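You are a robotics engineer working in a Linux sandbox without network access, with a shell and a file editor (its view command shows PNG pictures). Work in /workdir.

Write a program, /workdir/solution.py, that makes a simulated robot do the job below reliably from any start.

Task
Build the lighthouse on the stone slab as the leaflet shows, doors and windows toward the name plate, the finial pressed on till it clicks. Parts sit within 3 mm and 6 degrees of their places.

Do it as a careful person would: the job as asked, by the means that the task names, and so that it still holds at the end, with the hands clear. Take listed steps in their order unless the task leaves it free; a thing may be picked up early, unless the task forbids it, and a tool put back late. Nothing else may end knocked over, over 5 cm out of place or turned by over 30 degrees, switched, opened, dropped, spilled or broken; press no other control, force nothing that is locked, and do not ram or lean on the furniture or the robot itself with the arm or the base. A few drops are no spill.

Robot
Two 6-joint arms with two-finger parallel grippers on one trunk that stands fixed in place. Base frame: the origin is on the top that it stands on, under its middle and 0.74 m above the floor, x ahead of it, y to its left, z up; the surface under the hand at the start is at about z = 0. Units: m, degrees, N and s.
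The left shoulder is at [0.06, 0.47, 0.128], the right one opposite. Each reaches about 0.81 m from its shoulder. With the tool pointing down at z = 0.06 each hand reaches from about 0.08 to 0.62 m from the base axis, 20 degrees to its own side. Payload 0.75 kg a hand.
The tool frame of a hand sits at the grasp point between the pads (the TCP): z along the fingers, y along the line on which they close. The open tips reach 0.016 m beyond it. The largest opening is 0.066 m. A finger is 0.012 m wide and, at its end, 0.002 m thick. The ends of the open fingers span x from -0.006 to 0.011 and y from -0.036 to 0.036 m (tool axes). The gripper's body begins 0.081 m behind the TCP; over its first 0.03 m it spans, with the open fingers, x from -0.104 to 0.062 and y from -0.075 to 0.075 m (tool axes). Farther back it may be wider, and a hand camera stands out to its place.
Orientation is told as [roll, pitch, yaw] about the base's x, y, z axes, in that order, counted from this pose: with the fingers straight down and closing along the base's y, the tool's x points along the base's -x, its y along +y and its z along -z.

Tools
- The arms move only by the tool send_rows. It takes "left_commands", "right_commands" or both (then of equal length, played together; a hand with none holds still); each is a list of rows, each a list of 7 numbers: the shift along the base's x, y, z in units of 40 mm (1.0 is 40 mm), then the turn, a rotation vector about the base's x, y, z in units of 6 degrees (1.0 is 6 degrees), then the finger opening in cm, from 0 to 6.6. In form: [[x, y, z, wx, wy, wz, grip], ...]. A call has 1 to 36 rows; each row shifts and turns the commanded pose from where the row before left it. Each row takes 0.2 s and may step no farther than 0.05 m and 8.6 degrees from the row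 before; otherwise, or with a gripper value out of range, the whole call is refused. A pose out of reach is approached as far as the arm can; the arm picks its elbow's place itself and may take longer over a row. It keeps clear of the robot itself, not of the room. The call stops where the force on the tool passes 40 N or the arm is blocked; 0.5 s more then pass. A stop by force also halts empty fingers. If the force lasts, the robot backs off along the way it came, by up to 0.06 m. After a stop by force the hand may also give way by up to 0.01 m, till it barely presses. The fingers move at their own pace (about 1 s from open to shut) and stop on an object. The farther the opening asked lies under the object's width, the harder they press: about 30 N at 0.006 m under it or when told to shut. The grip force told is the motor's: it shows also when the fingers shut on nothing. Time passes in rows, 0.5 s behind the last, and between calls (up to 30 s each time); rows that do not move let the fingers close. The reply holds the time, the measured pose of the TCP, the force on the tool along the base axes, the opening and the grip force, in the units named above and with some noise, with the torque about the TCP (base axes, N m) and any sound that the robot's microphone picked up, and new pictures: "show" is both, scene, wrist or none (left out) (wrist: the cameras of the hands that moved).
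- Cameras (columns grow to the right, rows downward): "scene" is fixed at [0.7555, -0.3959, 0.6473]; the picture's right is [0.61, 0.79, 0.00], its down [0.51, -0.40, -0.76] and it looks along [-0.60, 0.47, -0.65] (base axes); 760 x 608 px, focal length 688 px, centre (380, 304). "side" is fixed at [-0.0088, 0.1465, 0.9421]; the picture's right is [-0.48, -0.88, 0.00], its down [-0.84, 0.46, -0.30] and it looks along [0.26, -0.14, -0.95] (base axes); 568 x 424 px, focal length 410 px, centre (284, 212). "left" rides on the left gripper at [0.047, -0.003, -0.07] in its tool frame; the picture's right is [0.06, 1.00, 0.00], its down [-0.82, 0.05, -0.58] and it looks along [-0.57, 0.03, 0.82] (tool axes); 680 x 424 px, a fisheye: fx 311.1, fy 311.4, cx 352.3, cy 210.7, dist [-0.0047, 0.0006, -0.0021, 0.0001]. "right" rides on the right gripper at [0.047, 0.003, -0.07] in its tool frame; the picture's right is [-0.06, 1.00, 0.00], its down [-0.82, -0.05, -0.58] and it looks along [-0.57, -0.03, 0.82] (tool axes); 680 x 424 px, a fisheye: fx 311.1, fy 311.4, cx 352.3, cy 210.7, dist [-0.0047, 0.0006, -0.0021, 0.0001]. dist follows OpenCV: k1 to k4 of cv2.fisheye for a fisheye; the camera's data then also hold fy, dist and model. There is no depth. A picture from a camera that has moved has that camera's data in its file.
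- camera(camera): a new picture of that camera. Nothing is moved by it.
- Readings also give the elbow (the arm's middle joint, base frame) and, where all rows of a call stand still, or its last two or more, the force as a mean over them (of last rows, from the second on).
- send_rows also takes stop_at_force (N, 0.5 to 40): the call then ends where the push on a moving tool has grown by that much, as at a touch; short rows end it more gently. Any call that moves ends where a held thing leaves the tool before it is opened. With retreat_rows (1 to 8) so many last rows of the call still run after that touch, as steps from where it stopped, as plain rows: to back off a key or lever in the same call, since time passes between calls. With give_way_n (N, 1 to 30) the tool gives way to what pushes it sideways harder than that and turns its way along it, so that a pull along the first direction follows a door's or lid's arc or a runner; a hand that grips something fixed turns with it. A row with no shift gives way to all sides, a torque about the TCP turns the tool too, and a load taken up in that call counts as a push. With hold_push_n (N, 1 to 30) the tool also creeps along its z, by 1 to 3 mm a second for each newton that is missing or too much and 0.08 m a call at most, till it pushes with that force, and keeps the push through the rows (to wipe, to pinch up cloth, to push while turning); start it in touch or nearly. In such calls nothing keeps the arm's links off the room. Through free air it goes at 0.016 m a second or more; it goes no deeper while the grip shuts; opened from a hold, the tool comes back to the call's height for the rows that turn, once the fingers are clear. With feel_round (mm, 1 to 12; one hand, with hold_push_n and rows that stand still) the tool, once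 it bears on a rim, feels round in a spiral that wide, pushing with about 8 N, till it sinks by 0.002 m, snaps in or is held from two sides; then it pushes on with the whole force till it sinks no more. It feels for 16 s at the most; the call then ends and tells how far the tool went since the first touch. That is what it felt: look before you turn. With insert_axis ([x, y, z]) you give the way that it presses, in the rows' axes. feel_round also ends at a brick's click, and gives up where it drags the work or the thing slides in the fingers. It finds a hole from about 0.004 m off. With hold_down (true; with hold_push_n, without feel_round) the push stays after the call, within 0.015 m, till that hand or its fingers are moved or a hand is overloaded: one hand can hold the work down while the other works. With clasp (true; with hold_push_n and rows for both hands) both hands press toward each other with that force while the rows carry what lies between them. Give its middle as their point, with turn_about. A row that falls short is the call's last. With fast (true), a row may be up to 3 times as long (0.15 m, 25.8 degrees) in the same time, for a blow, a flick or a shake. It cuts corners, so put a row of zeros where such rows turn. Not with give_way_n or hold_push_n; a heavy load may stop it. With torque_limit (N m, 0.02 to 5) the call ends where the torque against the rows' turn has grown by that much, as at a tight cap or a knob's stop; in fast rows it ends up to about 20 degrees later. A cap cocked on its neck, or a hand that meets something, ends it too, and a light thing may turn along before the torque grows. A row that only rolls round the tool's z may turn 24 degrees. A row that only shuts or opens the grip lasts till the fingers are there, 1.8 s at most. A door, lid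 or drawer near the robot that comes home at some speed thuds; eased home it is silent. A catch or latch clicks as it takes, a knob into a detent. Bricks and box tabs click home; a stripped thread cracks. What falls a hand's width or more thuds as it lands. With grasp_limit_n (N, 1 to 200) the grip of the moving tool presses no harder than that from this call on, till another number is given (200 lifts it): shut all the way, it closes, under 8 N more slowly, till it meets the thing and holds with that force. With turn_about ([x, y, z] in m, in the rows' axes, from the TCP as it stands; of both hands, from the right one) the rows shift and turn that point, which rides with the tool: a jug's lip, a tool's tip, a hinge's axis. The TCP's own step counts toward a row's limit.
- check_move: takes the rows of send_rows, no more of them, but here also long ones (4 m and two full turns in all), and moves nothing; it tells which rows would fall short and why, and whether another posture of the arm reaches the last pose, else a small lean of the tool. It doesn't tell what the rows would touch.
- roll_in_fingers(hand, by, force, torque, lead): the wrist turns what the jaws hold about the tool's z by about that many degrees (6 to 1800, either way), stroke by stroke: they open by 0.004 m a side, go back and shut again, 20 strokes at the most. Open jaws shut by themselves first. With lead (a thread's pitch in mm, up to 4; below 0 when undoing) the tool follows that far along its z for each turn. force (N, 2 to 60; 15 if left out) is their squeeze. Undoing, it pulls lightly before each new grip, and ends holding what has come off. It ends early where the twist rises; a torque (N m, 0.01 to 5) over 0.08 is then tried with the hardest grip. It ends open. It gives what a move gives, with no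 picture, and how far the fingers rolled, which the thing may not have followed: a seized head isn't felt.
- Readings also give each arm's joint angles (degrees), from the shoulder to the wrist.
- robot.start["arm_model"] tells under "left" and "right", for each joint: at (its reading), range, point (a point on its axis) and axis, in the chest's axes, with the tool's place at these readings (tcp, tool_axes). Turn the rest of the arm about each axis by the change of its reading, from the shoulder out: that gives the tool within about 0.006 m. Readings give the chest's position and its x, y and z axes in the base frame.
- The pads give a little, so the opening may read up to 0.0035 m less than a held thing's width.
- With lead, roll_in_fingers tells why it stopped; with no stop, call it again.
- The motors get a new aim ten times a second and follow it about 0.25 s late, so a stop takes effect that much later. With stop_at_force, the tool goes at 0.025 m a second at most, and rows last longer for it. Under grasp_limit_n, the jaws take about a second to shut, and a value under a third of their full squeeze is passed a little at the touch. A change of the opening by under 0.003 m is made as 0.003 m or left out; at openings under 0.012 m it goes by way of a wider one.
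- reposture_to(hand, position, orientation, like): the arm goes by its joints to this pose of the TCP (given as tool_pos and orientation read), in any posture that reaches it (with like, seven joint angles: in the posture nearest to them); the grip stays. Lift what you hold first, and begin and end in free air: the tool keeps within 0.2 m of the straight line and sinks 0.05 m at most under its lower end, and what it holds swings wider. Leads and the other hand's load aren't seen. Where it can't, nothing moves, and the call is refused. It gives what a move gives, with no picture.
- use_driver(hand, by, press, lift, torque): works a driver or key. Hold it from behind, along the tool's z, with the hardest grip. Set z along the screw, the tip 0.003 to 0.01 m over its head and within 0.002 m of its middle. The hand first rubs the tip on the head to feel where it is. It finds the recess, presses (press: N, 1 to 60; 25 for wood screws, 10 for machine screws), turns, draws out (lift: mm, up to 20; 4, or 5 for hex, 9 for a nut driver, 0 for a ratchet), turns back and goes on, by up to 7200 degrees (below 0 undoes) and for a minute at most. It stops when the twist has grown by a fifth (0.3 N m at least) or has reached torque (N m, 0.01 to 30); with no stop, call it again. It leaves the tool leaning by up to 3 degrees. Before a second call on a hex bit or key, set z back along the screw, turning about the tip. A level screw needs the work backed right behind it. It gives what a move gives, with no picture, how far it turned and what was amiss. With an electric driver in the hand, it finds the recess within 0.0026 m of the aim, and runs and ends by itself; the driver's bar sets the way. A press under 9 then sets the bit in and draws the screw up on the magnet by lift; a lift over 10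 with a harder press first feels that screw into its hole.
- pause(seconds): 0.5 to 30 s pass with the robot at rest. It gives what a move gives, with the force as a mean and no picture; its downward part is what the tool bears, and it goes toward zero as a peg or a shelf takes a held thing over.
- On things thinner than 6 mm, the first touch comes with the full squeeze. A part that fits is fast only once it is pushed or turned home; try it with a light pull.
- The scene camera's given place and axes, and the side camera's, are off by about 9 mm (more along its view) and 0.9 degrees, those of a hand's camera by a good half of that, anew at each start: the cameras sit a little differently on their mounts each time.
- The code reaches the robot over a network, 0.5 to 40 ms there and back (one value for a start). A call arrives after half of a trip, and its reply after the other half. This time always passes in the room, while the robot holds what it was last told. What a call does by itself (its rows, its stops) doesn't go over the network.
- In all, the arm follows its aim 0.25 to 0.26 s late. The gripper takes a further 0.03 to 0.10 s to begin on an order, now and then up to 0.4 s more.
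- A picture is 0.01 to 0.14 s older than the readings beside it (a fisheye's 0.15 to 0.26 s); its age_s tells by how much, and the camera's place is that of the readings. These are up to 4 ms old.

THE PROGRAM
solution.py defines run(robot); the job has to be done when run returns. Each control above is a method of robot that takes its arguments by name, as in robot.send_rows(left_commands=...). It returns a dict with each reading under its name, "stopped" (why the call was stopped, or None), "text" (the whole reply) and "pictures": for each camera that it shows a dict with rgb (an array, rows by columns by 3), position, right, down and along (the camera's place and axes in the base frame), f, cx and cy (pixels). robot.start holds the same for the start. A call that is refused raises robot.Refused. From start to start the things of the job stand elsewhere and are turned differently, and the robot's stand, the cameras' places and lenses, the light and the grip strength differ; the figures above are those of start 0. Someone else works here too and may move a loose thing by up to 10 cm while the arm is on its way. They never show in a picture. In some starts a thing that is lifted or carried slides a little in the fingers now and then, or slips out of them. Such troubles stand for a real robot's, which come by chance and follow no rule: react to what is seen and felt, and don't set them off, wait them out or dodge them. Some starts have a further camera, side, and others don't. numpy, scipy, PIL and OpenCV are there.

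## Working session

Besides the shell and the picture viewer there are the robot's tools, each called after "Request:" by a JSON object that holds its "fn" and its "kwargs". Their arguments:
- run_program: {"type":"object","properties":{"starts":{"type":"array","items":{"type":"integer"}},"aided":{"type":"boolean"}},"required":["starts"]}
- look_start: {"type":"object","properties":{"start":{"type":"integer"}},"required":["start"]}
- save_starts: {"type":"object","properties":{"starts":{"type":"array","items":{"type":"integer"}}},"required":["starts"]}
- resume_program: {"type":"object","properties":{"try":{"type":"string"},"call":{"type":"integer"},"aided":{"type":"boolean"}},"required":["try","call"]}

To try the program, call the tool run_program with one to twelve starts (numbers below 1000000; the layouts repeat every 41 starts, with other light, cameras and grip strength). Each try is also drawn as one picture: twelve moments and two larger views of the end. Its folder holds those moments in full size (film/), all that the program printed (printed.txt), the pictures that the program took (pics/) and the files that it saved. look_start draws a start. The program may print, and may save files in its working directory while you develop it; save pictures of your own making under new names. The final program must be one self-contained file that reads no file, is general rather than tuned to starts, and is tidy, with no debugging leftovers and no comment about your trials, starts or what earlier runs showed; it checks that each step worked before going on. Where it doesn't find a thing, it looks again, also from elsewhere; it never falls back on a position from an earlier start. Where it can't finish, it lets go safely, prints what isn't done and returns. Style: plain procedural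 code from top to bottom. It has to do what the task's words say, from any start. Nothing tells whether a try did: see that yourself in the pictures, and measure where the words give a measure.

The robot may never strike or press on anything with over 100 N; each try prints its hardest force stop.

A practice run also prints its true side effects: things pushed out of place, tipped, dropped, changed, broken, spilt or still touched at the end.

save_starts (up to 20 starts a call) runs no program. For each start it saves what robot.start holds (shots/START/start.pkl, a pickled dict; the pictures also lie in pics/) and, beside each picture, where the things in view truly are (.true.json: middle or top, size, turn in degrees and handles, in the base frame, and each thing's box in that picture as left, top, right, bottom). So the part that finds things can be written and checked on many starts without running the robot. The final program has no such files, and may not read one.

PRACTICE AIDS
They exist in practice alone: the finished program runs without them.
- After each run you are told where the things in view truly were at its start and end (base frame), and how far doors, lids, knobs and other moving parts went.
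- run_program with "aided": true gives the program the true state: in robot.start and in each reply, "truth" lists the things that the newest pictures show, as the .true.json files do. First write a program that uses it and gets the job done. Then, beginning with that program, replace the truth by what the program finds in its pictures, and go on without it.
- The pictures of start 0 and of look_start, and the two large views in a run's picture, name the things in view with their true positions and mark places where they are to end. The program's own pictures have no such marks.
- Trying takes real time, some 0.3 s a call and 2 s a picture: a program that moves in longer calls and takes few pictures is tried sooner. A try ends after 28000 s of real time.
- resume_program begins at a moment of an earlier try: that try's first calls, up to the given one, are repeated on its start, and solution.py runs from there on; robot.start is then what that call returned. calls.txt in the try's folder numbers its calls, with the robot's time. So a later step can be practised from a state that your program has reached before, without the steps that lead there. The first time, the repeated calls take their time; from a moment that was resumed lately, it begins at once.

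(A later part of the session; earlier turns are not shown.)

View /workdir/v/a.jpg

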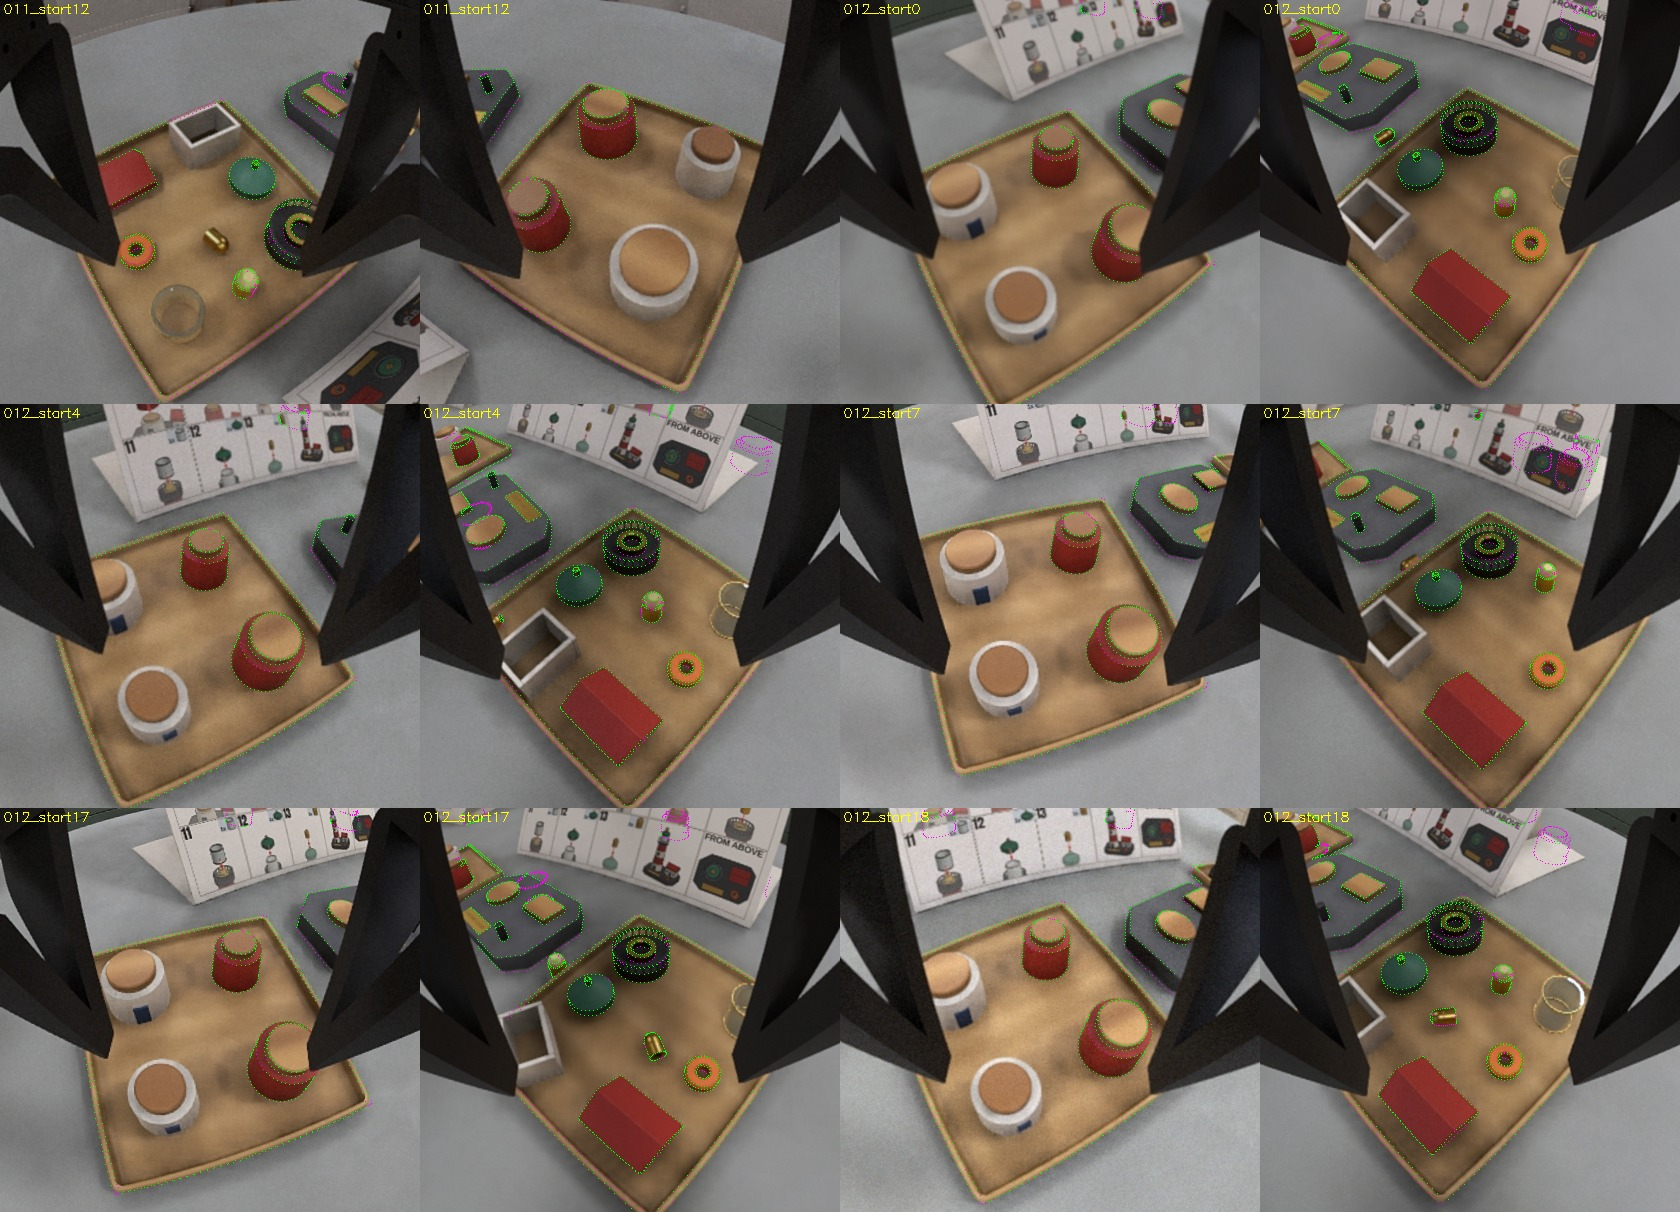

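```bash
cd /workdir; ls dev runs; wc -l dev/*.py; cat dev/p1_head.py dev/p2_vision.py
```

```text
dev:
V22.pkl
_all.py
fit22.pkl
kin.py
mk.py
mont.py
old
old_all.py
p1_head.py
p2_vision.py
p3_fit.py
p4_models.py
p5_arm.py
p6_world.py
p7_motion.py
p8_search.py
plot.py
probe_base.py
shapes_param.py
t_align.py
t_boot.py
t_err.py
t_finger.py
t_grip.py
t_mask.py
t_parts.py
t_servo.py
t_shape.py
t_slab.py
t_x.py
viz.py
x_rec.py
x_servo.py
x_survey.py

runs:
004_start5
005_start1
006_start22
007_start7
008_start1
008_start5
009_start1
010_start1
010_start5
011_start12
012_start0
012_start17
012_start18
012_start22
012_start34
012_start39
012_start4
012_start7
   907 dev/_all.py
    27 dev/kin.py
     7 dev/mk.py
    15 dev/mont.py
   396 dev/old_all.py
    21 dev/p1_head.py
   246 dev/p2_vision.py
   129 dev/p3_fit.py
    72 dev/p4_models.py
    76 dev/p5_arm.py
    84 dev/p6_world.py
   130 dev/p7_motion.py
   149 dev/p8_search.py
    10 dev/plot.py
    26 dev/probe_base.py
    44 dev/shapes_param.py
    21 dev/t_align.py
    25 dev/t_boot.py
    28 dev/t_err.py
    42 dev/t_finger.py
    16 dev/t_grip.py
    12 dev/t_mask.py
    23 dev/t_parts.py
    16 dev/t_servo.py
    59 dev/t_shape.py
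    27 dev/t_slab.py
    16 dev/t_x.py
    32 dev/viz.py
    11 dev/x_rec.py
    45 dev/x_servo.py
    23 dev/x_survey.py
  2735 total
import cv2
import numpy as np
from scipy.ndimage import gaussian_filter1d
from scipy.spatial import ConvexHull
from scipy.spatial.transform import Rotation

MM, DEG = 0.001, np.pi / 180
UP = np.array([0.0, 0.0, 1.0])
FISHEYE_RIM = 1.07

PALETTE = dict(table=(140, 140, 140), tray=(152, 120, 83), stone=(88, 88, 91), wood=(175, 130, 91), plate=(195, 158, 68),
               black=(44, 42, 42), finger=(34, 33, 32), white=(192, 184, 174), red=(148, 55, 50), blue=(52, 68, 105),
               green=(60, 104, 86), orange=(185, 95, 52), yellow=(172, 124, 30), bulb=(196, 180, 130),
               brass=(138, 100, 36), shadow=(60, 35, 12), paper=(190, 172, 160))
PAINTS, COLOURS = list(PALETTE), np.array(list(PALETTE.values()), float)
OPPONENT = np.array([[0.25, 0.8, 0.4], [0.3, -0.8, 0.4], [0.15, 0.0, -0.8]])
TAPER = np.array([0.35, 0.65, 0.9, 1.0, 0.9, 0.65, 0.35])[:, None]
WIDEST = 0.066
JOINT_ERROR = np.array([1.5, 1.5, 1.5, 3.0, 2.0, 3.0]) * DEG
DRIFT = (1.0 * MM, 0.25 * DEG)
ENOUGH = 0.12


# ---------------------------------------------------------------- geometry

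def rot(w):
    """Rotation matrix of a rotation vector (radians)."""
    return cv2.Rodrigues(np.asarray(w, float))[0]


def rotvec(R):
    return Rotation.from_matrix(R).as_rotvec()


def unit(v):
    return v / (np.linalg.norm(v, axis=-1, keepdims=True) + 1e-12)


def pose(p=(0, 0, 0), R=np.eye(3)):
    T = np.eye(4)
    T[:3, :3], T[:3, 3] = R, p
    return T


def upright(x, y, z, yaw=0.0):
    return pose((x, y, z), rot([0, 0, yaw]))


def apply(T, points):
    return np.asarray(points) @ T[:3, :3].T + T[:3, 3]


def inverse(T):
    return pose(-T[:3, :3].T @ T[:3, 3], T[:3, :3].T)


def nudged(T, step):
    """T shifted by step[:3] and turned about its own origin by step[3:], in base axes."""
    return pose(T[:3, 3] + step[:3], rot(step[3:]) @ T[:3, :3])


def difference(T, origin):
    """The step that takes origin to T."""
    return np.r_[T[:3, 3] - origin[:3, 3], rotvec(T[:3, :3] @ origin[:3, :3].T)]


def adjoint(T):
    """How a small step of a frame, in its own axes, shows in a frame that rides on it at T."""
    back = T[:3, :3].T
    return np.block([[back, back @ np.cross(np.eye(3), T[:3, 3]).T], [np.zeros((3, 3)), back]])


def raised(T, height):
    return pose(height * UP) @ T


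def yaw_of(T):
    return np.arctan2(T[1, 0] - T[0, 1], T[0, 0] + T[1, 1])


def angle_between(a, b):
    return np.arccos(np.clip(unit(a) @ unit(b), -1, 1))


def wrap(angle, period=2 * np.pi):
    return (angle + period / 2) % period - period / 2


# ---------------------------------------------------------------- solids and rays

def lathe(rows, at=(0, 0)):
    """A turned solid. Rows are (radius, height, paint up to the next row) in mm, outside first, going up."""
    profile = np.array([row[:2] for row in rows], float) * MM
    return dict(profile=profile, at=np.array([*at, 0.0]) * MM, hull=ConvexHull(profile).equations,
                paint=np.array([PAINTS.index(row[2]) for row in rows[:-1]]))


def block(corners, paint):
    """A convex solid with these corners (mm)."""
    corners = np.array(corners, float) * MM
    planes = ConvexHull(corners).equations
    planes = planes[np.unique(planes.round(5) + 0.0, axis=0, return_index=True)[1]]
    on = np.abs(corners @ planes[:, :3].T + planes[:, 3]) < 1e-7
    edges = [(corners[i], corners[j]) for i in range(len(corners)) for j in range(i) if (on[i] & on[j]).sum() >= 2]
    return dict(planes=planes, edges=np.array(edges), paint=PAINTS.index(paint))


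def box(x0, x1, y0, y1, z0, z1, paint):
    return block([(x, y, z) for x in (x0, x1) for y in (y0, y1) for z in (z0, z1)], paint)


def shape(*solids):
    """Solids that move together, with their bounding box."""
    points = []
    for solid in solids:
        if "profile" in solid:
            points += [solid["at"] + (s * r, s * r, z) for r, z in solid["profile"] for s in (-1, 1)]
        else:
            points += list(solid["edges"].reshape(-1, 3))
    return dict(solids=solids, low=np.min(points, 0), high=np.max(points, 0))


def hit_lathe(solid, origin, rays):
    o = origin - solid["at"]
    (r0, z0), (r1, z1) = solid["profile"][:-1].T, solid["profile"][1:].T
    a, b = z1 - z0, r0 - r1
    dx, dy, dz = rays.T[:, :, None]
    k = a * r0 + b * (z0 - o[2])
    A = a * a * (dx * dx + dy * dy) - (b * dz) ** 2
    B = a * a * (o[0] * dx + o[1] * dy) + k * b * dz
    C = a * a * (o[0] ** 2 + o[1] ** 2) - k * k
    with np.errstate(all="ignore"):
        root = np.sqrt(np.where(a == 0, 0, B * B - A * C))
        t = (-B - root) / A
        r, z = np.hypot(o[0] + t * dx, o[1] + t * dy), o[2] + t * dz
        other = (a * r + b * z - a * r0 - b * z0) ** 2 > 1e-12 * (a * a + b * b)
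        t = np.where(other | (a < 0), (-B + root) / A, t)
        r, z = np.hypot(o[0] + t * dx, o[1] + t * dy), o[2] + t * dz
        along = ((z - z0) * a - (r - r0) * b) / (a * a + b * b)
        off = (a * r + b * z - a * r0 - b * z0) ** 2 > 1e-12 * (a * a + b * b)
        t = np.where((t > 0) & (along >= 0) & (along <= 1) & ~off, t, np.inf)
    i = t.argmin(1)
    t = t[np.arange(len(t)), i]
    radial = unit((o + np.minimum(t, 9)[:, None] * rays) * [1, 1, 0])
    return t, unit(radial * a[i, None] + np.outer(b[i], UP)), solid["paint"][i]


def hit_block(solid, origin, rays):
    normals = solid["planes"][:, :3]
    slope = rays @ normals.T + 1e-15
    t = -(normals @ origin + solid["planes"][:, 3]) / slope
    enter = np.where(slope < 0, t, -np.inf)
    first, last = enter.max(1), np.where(slope > 0, t, np.inf).min(1)
    return np.where((first < last) & (first > 0), first, np.inf), normals[enter.argmax(1)], np.full(len(rays), solid["paint"])


def cast(bodies, origin, rays):
    """What each ray meets first: distance, surface normal, paint and index of the body (-1: the table or beyond)."""
    depth = np.where(rays[:, 2] < -0.1, -origin[2] / np.minimum(rays[:, 2], -0.1), 9.0)
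    normal, index = np.tile(UP, (len(rays), 1)), np.full(len(rays), -1)
    paint = np.full(len(rays), PAINTS.index("table"))
    for i, body in enumerate(bodies):
        R, form = body["T"][:3, :3], body["shape"]
        o, d = (origin - body["T"][:3, 3]) @ R, rays @ R
        t0, t1 = (form["low"] - o) / (d + 1e-15), (form["high"] - o) / (d + 1e-15)
        near = np.nonzero(np.minimum(t0, t1).max(1).clip(0) <= np.maximum(t0, t1).min(1))[0]
        for solid in form["solids"] if len(near) else ():
            t, n, colour = (hit_lathe if "profile" in solid else hit_block)(solid, o, d[near])
            won = t < depth[near] + np.where(index[near] < 0, 0.02, 0)
            at = near[won]
            depth[at], normal[at], paint[at], index[at] = t[won], n[won] @ R.T, colour[won], i
    return depth, normal, paint, index


def outline(form, eye, spacing):
    """Points on the edges and contours of a shape as seen from eye, and their tangents, in its own frame."""
    points, tangents, lines = [np.zeros((0, 3))], [np.zeros((0, 3))], []
    for solid in form["solids"]:
        if "profile" not in solid:
            lines += list(solid["edges"])
            continue
        e, profile = eye - solid["at"], solid["profile"]
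        for r, z in profile[profile[:, 0] > 0]:
            t = np.linspace(0, 2 * np.pi, max(10, int(2 * np.pi * r / spacing)), endpoint=False) + z * 977
            points.append(solid["at"] + np.c_[r * np.cos(t), r * np.sin(t), 0 * t + z])
            tangents.append(np.c_[-np.sin(t), np.cos(t), 0 * t])
        for (r0, z0), (r1, z1) in zip(profile[:-1], profile[1:]):
            cosine = (r0 + (r1 - r0) * (e[2] - z0) / (z1 - z0)) / np.hypot(*e[:2]) if z1 > z0 else 2
            for side in (-1, 1) if abs(cosine) < 1 else ():
                t = np.arctan2(e[1], e[0]) + side * np.arccos(cosine)
                lines.append([solid["at"] + (r * np.cos(t), r * np.sin(t), z) for r, z in ((r0, z0), (r1, z1))])
    for a, b in lines:
        n = int(np.linalg.norm(b - a) / spacing + 0.6)
        points.append(a + np.outer((np.arange(n) + 0.5) / max(n, 1), b - a))
        tangents.append(np.tile(unit(b - a), (n, 1)))
    return np.vstack(points), np.vstack(tangents)


# ---------------------------------------------------------------- cameras

def make_view(picture, gain=1.0):
    """A hand camera's picture with its lens, its pose as read and the pixels that show the room."""
    axes = Rotation.from_matrix(np.array([picture["right"], picture["down"], picture["along"]]).T).as_matrix()
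    rgb = (picture["rgb"] * gain).astype(np.float32)
    view = dict(rgb=rgb, opponent=(rgb @ OPPONENT).astype(np.float32), T=pose(picture["position"], axes), dist=picture["dist"],
                focal=np.array([picture["f"], picture["fy"]]), centre=np.array([picture["cx"], picture["cy"]]))
    view["free"] = np.float32(np.linalg.norm((pixel_grid(view) - view["centre"]) / view["focal"], axis=-1) < FISHEYE_RIM)
    return view


def shrunk(view, factor):
    """The same view with larger pixels."""
    if factor == 1:
        return view
    levels = view.setdefault("levels", {})
    if factor not in levels:
        levels[factor] = {key: cv2.resize(view[key], None, fx=1 / factor, fy=1 / factor, interpolation=cv2.INTER_AREA)
                          for key in ("opponent", "free")}
    return dict(view, **levels[factor], focal=view["focal"] / factor, centre=(view["centre"] + 0.5) / factor - 0.5)


def pixel_grid(view, step=1):
    height, width = view["rgb"].shape[:2]
    return np.stack(np.meshgrid(np.arange(0, width, step), np.arange(0, height, step)), -1) + (step - 1) / 2


def mask_out(view, form, T):
    """Leave the pixels that this shape covers out of account."""
    grid = pixel_grid(view, 4)
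    index = cast([dict(shape=form, T=T)], view["T"][:3, 3], rays_of(view, grid.reshape(-1, 2)))[3]
    covered = cv2.resize(np.float32(index.reshape(grid.shape[:2]) == 0), view["free"].shape[::-1])
    view["free"] = view["free"] * (cv2.dilate(covered, np.ones((3, 3))) < 0.3)


def stretch(view, angle):
    return 1 + sum(k * angle ** (2 * i + 2) for i, k in enumerate(view["dist"]))


def project(view, points):
    c = (points - view["T"][:3, 3]) @ view["T"][:3, :3]
    rho = np.hypot(c[..., 0], c[..., 1]) + 1e-12
    angle = np.arctan2(rho, c[..., 2])
    return view["centre"] + view["focal"] * c[..., :2] * (angle * stretch(view, np.minimum(angle, 1.3)) / rho)[..., None]


def rays_of(view, pixels):
    m = (pixels - view["centre"]) / view["focal"]
    rho = np.linalg.norm(m, axis=-1, keepdims=True) + 1e-12
    angle = rho / stretch(view, rho / stretch(view, rho))
    return np.concatenate([m / rho * np.sin(angle), np.cos(angle)], -1) @ view["T"][:3, :3].T


def sample(image, pixels, border=cv2.BORDER_REPLICATE):
    """Interpolated values of an image at an array of pixels."""
    flat = pixels.reshape(-1, 2).astype(np.float32)
    grid = np.resize(flat, (len(flat) // 1024 + 1, 1024, 2)) if len(flat) else np.zeros((1, 1, 2), np.float32)
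    values = cv2.remap(image, grid, None, cv2.INTER_LINEAR, borderMode=border)
    return values.reshape(-1, *image.shape[2:])[:len(flat)].reshape(*pixels.shape[:-1], *image.shape[2:])


def in_sight(view, pixels):
    return sample(view["free"], pixels, cv2.BORDER_CONSTANT) > 0.99


def shade(paint, normal):
    """The colour that a surface is expected to show under light from above."""
    return COLOURS[paint] * (0.57 + 0.43 * normal[..., 2:].clip(-0.4))
```

```bash
cd /workdir; cat dev/p3_fit.py dev/p4_models.py
```

```text
# ---------------------------------------------------------------- fitting shapes to pictures

def middle(body):
    return apply(body["T"], (body["shape"]["low"] + body["shape"]["high"]) / 2)


def size_of(body):
    return np.linalg.norm(body["shape"]["high"] - body["shape"]["low"])


def expected_edges(view, chosen, others, spacing=4.0):
    """Visible edge points of the chosen bodies, each with the colour steps expected across it."""
    eye, focal = view["T"][:3, 3], view["focal"][0]
    owner, local, points, tangents = [], [], [], []
    for i, body in enumerate(chosen):
        gap = np.clip(spacing * np.linalg.norm(middle(body) - eye) / focal, size_of(body) / 60, size_of(body) / 18)
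        p, t = outline(body["shape"], apply(inverse(body["T"]), eye), gap)
        owner.append(np.full(len(p), i)), local.append(p)
        points.append(apply(body["T"], p)), tangents.append(t @ body["T"][:3, :3].T)
    owner, local, points, tangents = map(np.concatenate, (owner, local, points, tangents))
    pixel = project(view, points)
    along = project(view, points + 1e-4 * tangents) - pixel
    distance = np.linalg.norm(points - eye, axis=1)
    normal = unit(along[:, ::-1] * [1, -1])
    keep = np.nonzero(in_sight(view, pixel + 3 * normal) & in_sight(view, pixel - 3 * normal)
                      & (np.linalg.norm(along, axis=1) * distance / focal > 0.25e-4))[0]

    def across(offsets):
        rays = rays_of(view, pixel[keep, None] + offsets[:, None] * normal[keep, None]).reshape(-1, 3)
        depth, facing, paint, index = cast(chosen + others, eye, rays)
        shaped = (len(keep), len(offsets))
        return depth.reshape(shaped), shade(paint, facing).reshape(*shaped, 3) @ OPPONENT, index.reshape(shaped)

    depth, colour, index = across(np.array([-0.4, 0.4]))
    keep = keep[(depth.max(1) > distance[keep] * (1 - 1.5 / focal)) & (index == owner[keep, None]).any(1)
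                & (np.linalg.norm(colour[:, 1] - colour[:, 0], axis=1) > 7)]
    steps = np.diff(across(np.arange(-3.5, 4))[1], axis=1) * TAPER
    return dict(owner=owner[keep], local=local[keep], pixel=pixel[keep], normal=normal[keep],
                steps=gaussian_filter1d(steps, 0.9, axis=1, mode="constant"))


def edge_merit(view, edges, pixel, reach):
    """How well the picture shows each expected edge, for shifts of up to reach pixels across it."""
    offsets = np.arange(-reach - 3.5, reach + 4)
    grid = pixel[..., None, :] + offsets[:, None] * edges["normal"][:, None]
    tangent = edges["normal"][:, None, ::-1] * [1, -1]
    colour = (sample(view["opponent"], grid + 0.8 * tangent) + sample(view["opponent"], grid - 0.8 * tangent)) / 2
    seen = np.lib.stride_tricks.sliding_window_view(np.diff(colour, axis=-2), 7, axis=-2)
    size = np.linalg.norm(edges["steps"], axis=(1, 2))[:, None] + 1e-6
    strength = np.einsum("...ndck,nkc->...nd", seen, edges["steps"]) / size
    likeness = strength / (np.sqrt(np.einsum("...ck,...ck,k->...", seen, seen, TAPER[:, 0])) + 1e-6)
    merit = likeness.clip(0, 1) ** 2 * strength.clip(0) / (np.abs(strength) + 2 + 0.15 * size)
    return strength, merit * in_sight(view, grid[..., 3:-4, :])


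def matched_edges(view, chosen, others, reach):
    """The expected edges with the place where each is found in the picture and how convincingly."""
    factor = max(1, reach // 4)
    view, reach = shrunk(view, factor), reach // factor
    edges = expected_edges(view, chosen, others, 4.0 if reach < 5 else 7.0)
    strength, merit = edge_merit(view, edges, edges["pixel"], reach + 1)
    before, here, after = strength[:, :-2], strength[:, 1:-1], strength[:, 2:]
    shifts = np.arange(-reach, reach + 1)
    merit = merit[:, 1:-1] * ((here >= before) & (here > after))
    at = np.arange(len(merit)), (merit * np.exp(-0.7 * (shifts / reach) ** 2)).argmax(1)
    shift = shifts[at[1]] + (0.5 * (after - before)[at] / ((2 * here - before - after)[at].clip(1e-6))).clip(-0.5, 0.5)
    return dict(edges, found=(edges["pixel"] + shift[:, None] * edges["normal"] + 0.5) * factor - 0.5, merit=merit[at])


def edge_errors(view, body, edges, mine):
    """Distances (pixels) of a body's edges from the found ones, and their slopes by a step in the body's own axes."""
    points = apply(body["T"], edges["local"][mine])
    pixels = project(view, points + 1e-5 * np.vstack([np.zeros(3), body["T"][:3, :3].T])[:, None])
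    errors = ((pixels - edges["found"][mine]) * edges["normal"][mine]).sum(-1)
    slope = (errors[1:] - errors[0]).T / 1e-5
    return errors[0], np.c_[slope, np.cross(edges["local"][mine], slope)]


def model_error(view, body):
    """Covariance of the error with which one picture shows a body's pose, however many edges it has."""
    ray = (middle(body) - view["T"][:3, 3]) @ body["T"][:3, :3]
    pixel = np.linalg.norm(ray) / view["focal"][0]
    cov = np.diag(np.repeat([0.1 * MM + 0.15 * pixel, (0.2 * MM + 0.4 * pixel) / size_of(body)], 3) ** 2)
    cov[:3, :3] += np.outer(ray, ray) * ((0.1 * MM + 0.4 * pixel) / size_of(body)) ** 2
    return cov


def fit(view, chosen, others, movers, cov, reaches, hand=None, matches=None):
    """Shift the movers (whose poses have the covariance cov, in their own axes) till the chosen bodies' edges lie on those
    in the picture; the camera rides on hand. Notes in each chosen body how many of its edges were in sight and what share
    of them was found. Returns the step taken and the covariance after it."""
    origins, step = [mover["T"] for mover in movers], np.zeros(len(cov))
    rows = {id(mover): slice(6 * k, 6 * k + 6) for k, mover in enumerate(movers)}
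    for reach in reaches:
        edges, matches = matches or matched_edges(view, chosen, others, reach), None
        for tolerance in np.maximum(reach * np.array([1.0, 0.6, 0.35, 0.25]), 0.6):
            H, g = np.zeros_like(cov), np.zeros(len(cov))
            for i, body in enumerate(chosen):
                mine = edges["owner"] == i
                if not mine.any():
                    continue
                error, J = edge_errors(view, body, edges, mine)
                weight = 4 * edges["merit"][mine] ** 2 / (1 + (error / tolerance) ** 2) ** 2 / max(1, reach / 3) ** 2
                h = J.T @ (J * weight[:, None])
                soften = np.linalg.inv(np.eye(6) + h @ model_error(view, body))
                link = np.zeros((6, len(cov)))
                link[:, rows[id(body)]] = np.eye(6)
                if hand is not None:
                    link[:, rows[id(hand)]] = -adjoint(inverse(hand["T"]) @ body["T"])
                H, g = H + link.T @ soften @ h @ link, g + link.T @ soften @ J.T @ (weight * error)
            after = np.linalg.solve(np.eye(len(cov)) + cov @ H, cov)
            step = after @ (H @ step - g)
            for mover, origin in zip(movers, origins):
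                mover["T"] = origin @ nudged(np.eye(4), step[rows[id(mover)]])
            if hand is not None:
                view["T"] = hand["T"] @ hand["mount"]
    for i, body in enumerate(chosen):
        mine = edges["owner"] == i
        support = edges["merit"][mine] * np.exp(-0.5 * edge_errors(view, body, edges, mine)[0] ** 2)
        body.update(edges=len(support), support=support.sum() / max(1, len(support)), matches=edges)
    return step, (after + after.T) / 2


def spread(T, sigma):
    """Covariance, in the own axes of T, of errors with these sizes along and about the base's axes."""
    turn = np.kron(np.eye(2), T[:3, :3].T)
    return turn @ np.diag(np.square(sigma)) @ turn.T


# ---------------------------------------------------------------- the kit (mm; each thing's origin is under its middle)

def walls(x, y, thickness, height, paint):
    return ([box(-x, x, *sorted((s * y, s * (y - thickness))), 0, height, paint) for s in (-1, 1)]
            + [box(*sorted((s * x, s * (x - thickness))), thickness - y, y - thickness, 0, height, paint) for s in (-1, 1)])


def hoop(inner, outer, low, high, paint):
    return lathe([(r, z, paint) for r, z in ((inner, low), (outer, low), (outer, high), (inner, high), (inner, low))])


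def drum(radius, spigot, paint, pane=None):
    solids = [lathe([(0, 0, paint), (radius, 0, paint), (radius - 1.7, 36.2, paint), (spigot, 36.2, "wood"),
                     (spigot, 43.4, "wood"), (spigot - 0.6, 44, "wood"), (0, 44, "wood")])]
    if pane:
        half, low, high, proud = pane
        solids.append(block([(x, y - radius + z / 18, z) for x in (-half, half) for y in (-proud, 2) for z in (low, high)], "blue"))
    return shape(*solids)


SLAB_RIM = ((-89.7, 29), (-57, 59.3), (68.3, 59.3), (89.5, 39.2), (89.5, -36.2), (67.1, -59.5), (-61.6, -59.5), (-89.7, -39.4))
ROUND_PAD, SQUARE_PAD, BOLLARD = (-37, 8), (45, 22), (48, -36)
TRAY_FLOOR = 5
TRAY = shape(box(-104, 104, -111, 111, 0, TRAY_FLOOR, "tray"), *walls(104.9, 112.2, 4.1, 15.1, "tray"))
SHAPES = {
    "slab": shape(block([(x, y, z) for x, y in SLAB_RIM for z in (0, 24)], "stone"), box(-57, 13, -54, -36, 24, 24.3, "plate"),
                  block([(SQUARE_PAD[0] + a * (23.6 - c), SQUARE_PAD[1] + b * (15.5 - c), z) for a in (-1, 1) for b in (-1, 1)
                         for c, z in ((0, 24), (0, 31), (0.4, 31.4))], "wood"),
                  lathe([(23, 24, "wood"), (23, 30.9, "wood"), (22.5, 31.4, "wood"), (0, 31.4, "wood")], ROUND_PAD),
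                  lathe([(4.8, 24, "black"), (4.8, 44.8, "black"), (3.6, 46, "black"), (0, 46, "black")], BOLLARD)),
    "left tray": TRAY,
    "right tray": TRAY,
    "leaflet": shape(block([(x, y, z) for x in (-210, 210) for y, z in ((-96, 0), (96, 0), (96, 265))], "paper")),
    "cottage": shape(*walls(28, 20, 4, 32, "white"), box(-5, 5, -20.2, -19, 0.5, 22, "blue"),
                     *[box(x - 5, x + 5, -20.2, -19, 12, 22, "blue") for x in (-17, 17)]),
    "roof": shape(block([(x, y, z) for x in (-29.9, 29.9) for y, z in ((-23, 7.8), (-23, 14.9), (0, 30.9), (23, 14.9), (23, 7.8))], "red"),
                  box(-23.5, 23.5, -15.5, 15.5, 0, 7.8, "red")),
    "life ring": shape(lathe([(5.2, 0, "orange"), (12.7, 0, "orange"), (14.5, 1.8, "orange"), (14.5, 8, "orange"), (12.7, 9.8, "orange"),
                              (6.1, 9.8, "orange"), (5.2, 8.8, "shadow"), (5.2, 0, "shadow")])),
    "door drum": drum(28.8, 20.9, "white", (6.4, 2, 24.4, 0.6)),
    "wide red drum": drum(26.7, 19, "red"),
    "window drum": drum(24.8, 16.9, "white", (4.8, 13.2, 27.4, 1.1)),
    "narrow red drum": drum(22.7, 14.9, "red"),
    "gallery": shape(lathe([(0, 0, "black"), (27.9, 0, "black"), (27.9, 12.7, "black"), (14.1, 12.7, "brass"), (14.1, 20.8, "brass"),
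                            (10, 20.8, "brass"), (9.2, 19.9, "shadow"), (9.2, 12.7, "black"), (0, 12.7, "black")]),
                     hoop(26, 27.9, 21.1, 22.7, "black")),
    "lamp": shape(lathe([(0, 0, "yellow"), (8.8, 0, "yellow"), (8.8, 19.5, "yellow"), (7.3, 19.5, "bulb"), (7, 24.2, "bulb"),
                         (4.1, 26.9, "bulb"), (0, 26.9, "bulb")])),
    "lantern": shape(hoop(17, 18.2, 0, 1.2, "brass"), hoop(17, 18.2, 34.3, 35.5, "brass")),
    "dome": shape(lathe([(0, 0, "green"), (13, 0, "green"), (13, 7.1, "green"), (20.9, 7.1, "green"), (20.9, 14.9, "green"), (6.4, 26.6, "green"),
                         (2.85, 26.6, "brass"), (2.85, 32.3, "brass"), (2, 33.1, "brass"), (0, 33.1, "brass")])),
    "finial": shape(lathe([(0, 0, "brass"), (7, 0, "brass"), (7, 14.7, "brass"), (4.9, 19.4, "brass"), (2.3, 21, "brass"), (0, 21, "brass")])),
}

TRUNK = dict(shape=shape(lathe([(0, 0, "black"), (55, 0, "black"), (55, 900, "black"), (0, 900, "black")])), T=np.eye(4))


def jaws(width, whole=False):
    """The finger blades at this opening, in the tool's frame; whole adds the fingers' thick ends."""
    pieces = [[(x, y, 15.8) for x in (-2.1, 7.9) for y in (0, 1.55)] + [(x, y, -25) for x in (-16.2, 16.1) for y in (3.7, 19.2)]]
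    if whole:
        pieces += [[(x, y, -25) for x in (-17, 17) for y in (3.7, 20)] + [(x, y, -50) for x in (-27, 22) for y in (5.5, 29)],
                   [(x, y, z) for x, z in ((19, -42), (26, -45), (29, -52), (24, -80), (-24, -80), (-28, -48)) for y in (4.5, 31)]]
    return shape(*[block([(x, s * (y + width / 2 / MM), z) for x, y, z in piece], "finger") for piece in pieces for s in (-1, 1)])


PARTS = list(SHAPES)[4:]
KEY_PAINT = dict(zip(SHAPES, ("stone", "tray", "tray", "paper", "white", "red", "orange", "white", "red", "white", "red", "black",
                              "yellow", "brass", "green", "brass")))
BRIGHTNESS = dict(stone=(-0.35, 0.15), black=(-0.6, 0.25), white=(-0.25, 0.4), paper=(-0.4, 0.3), brass=(-0.9, 0.6))
```

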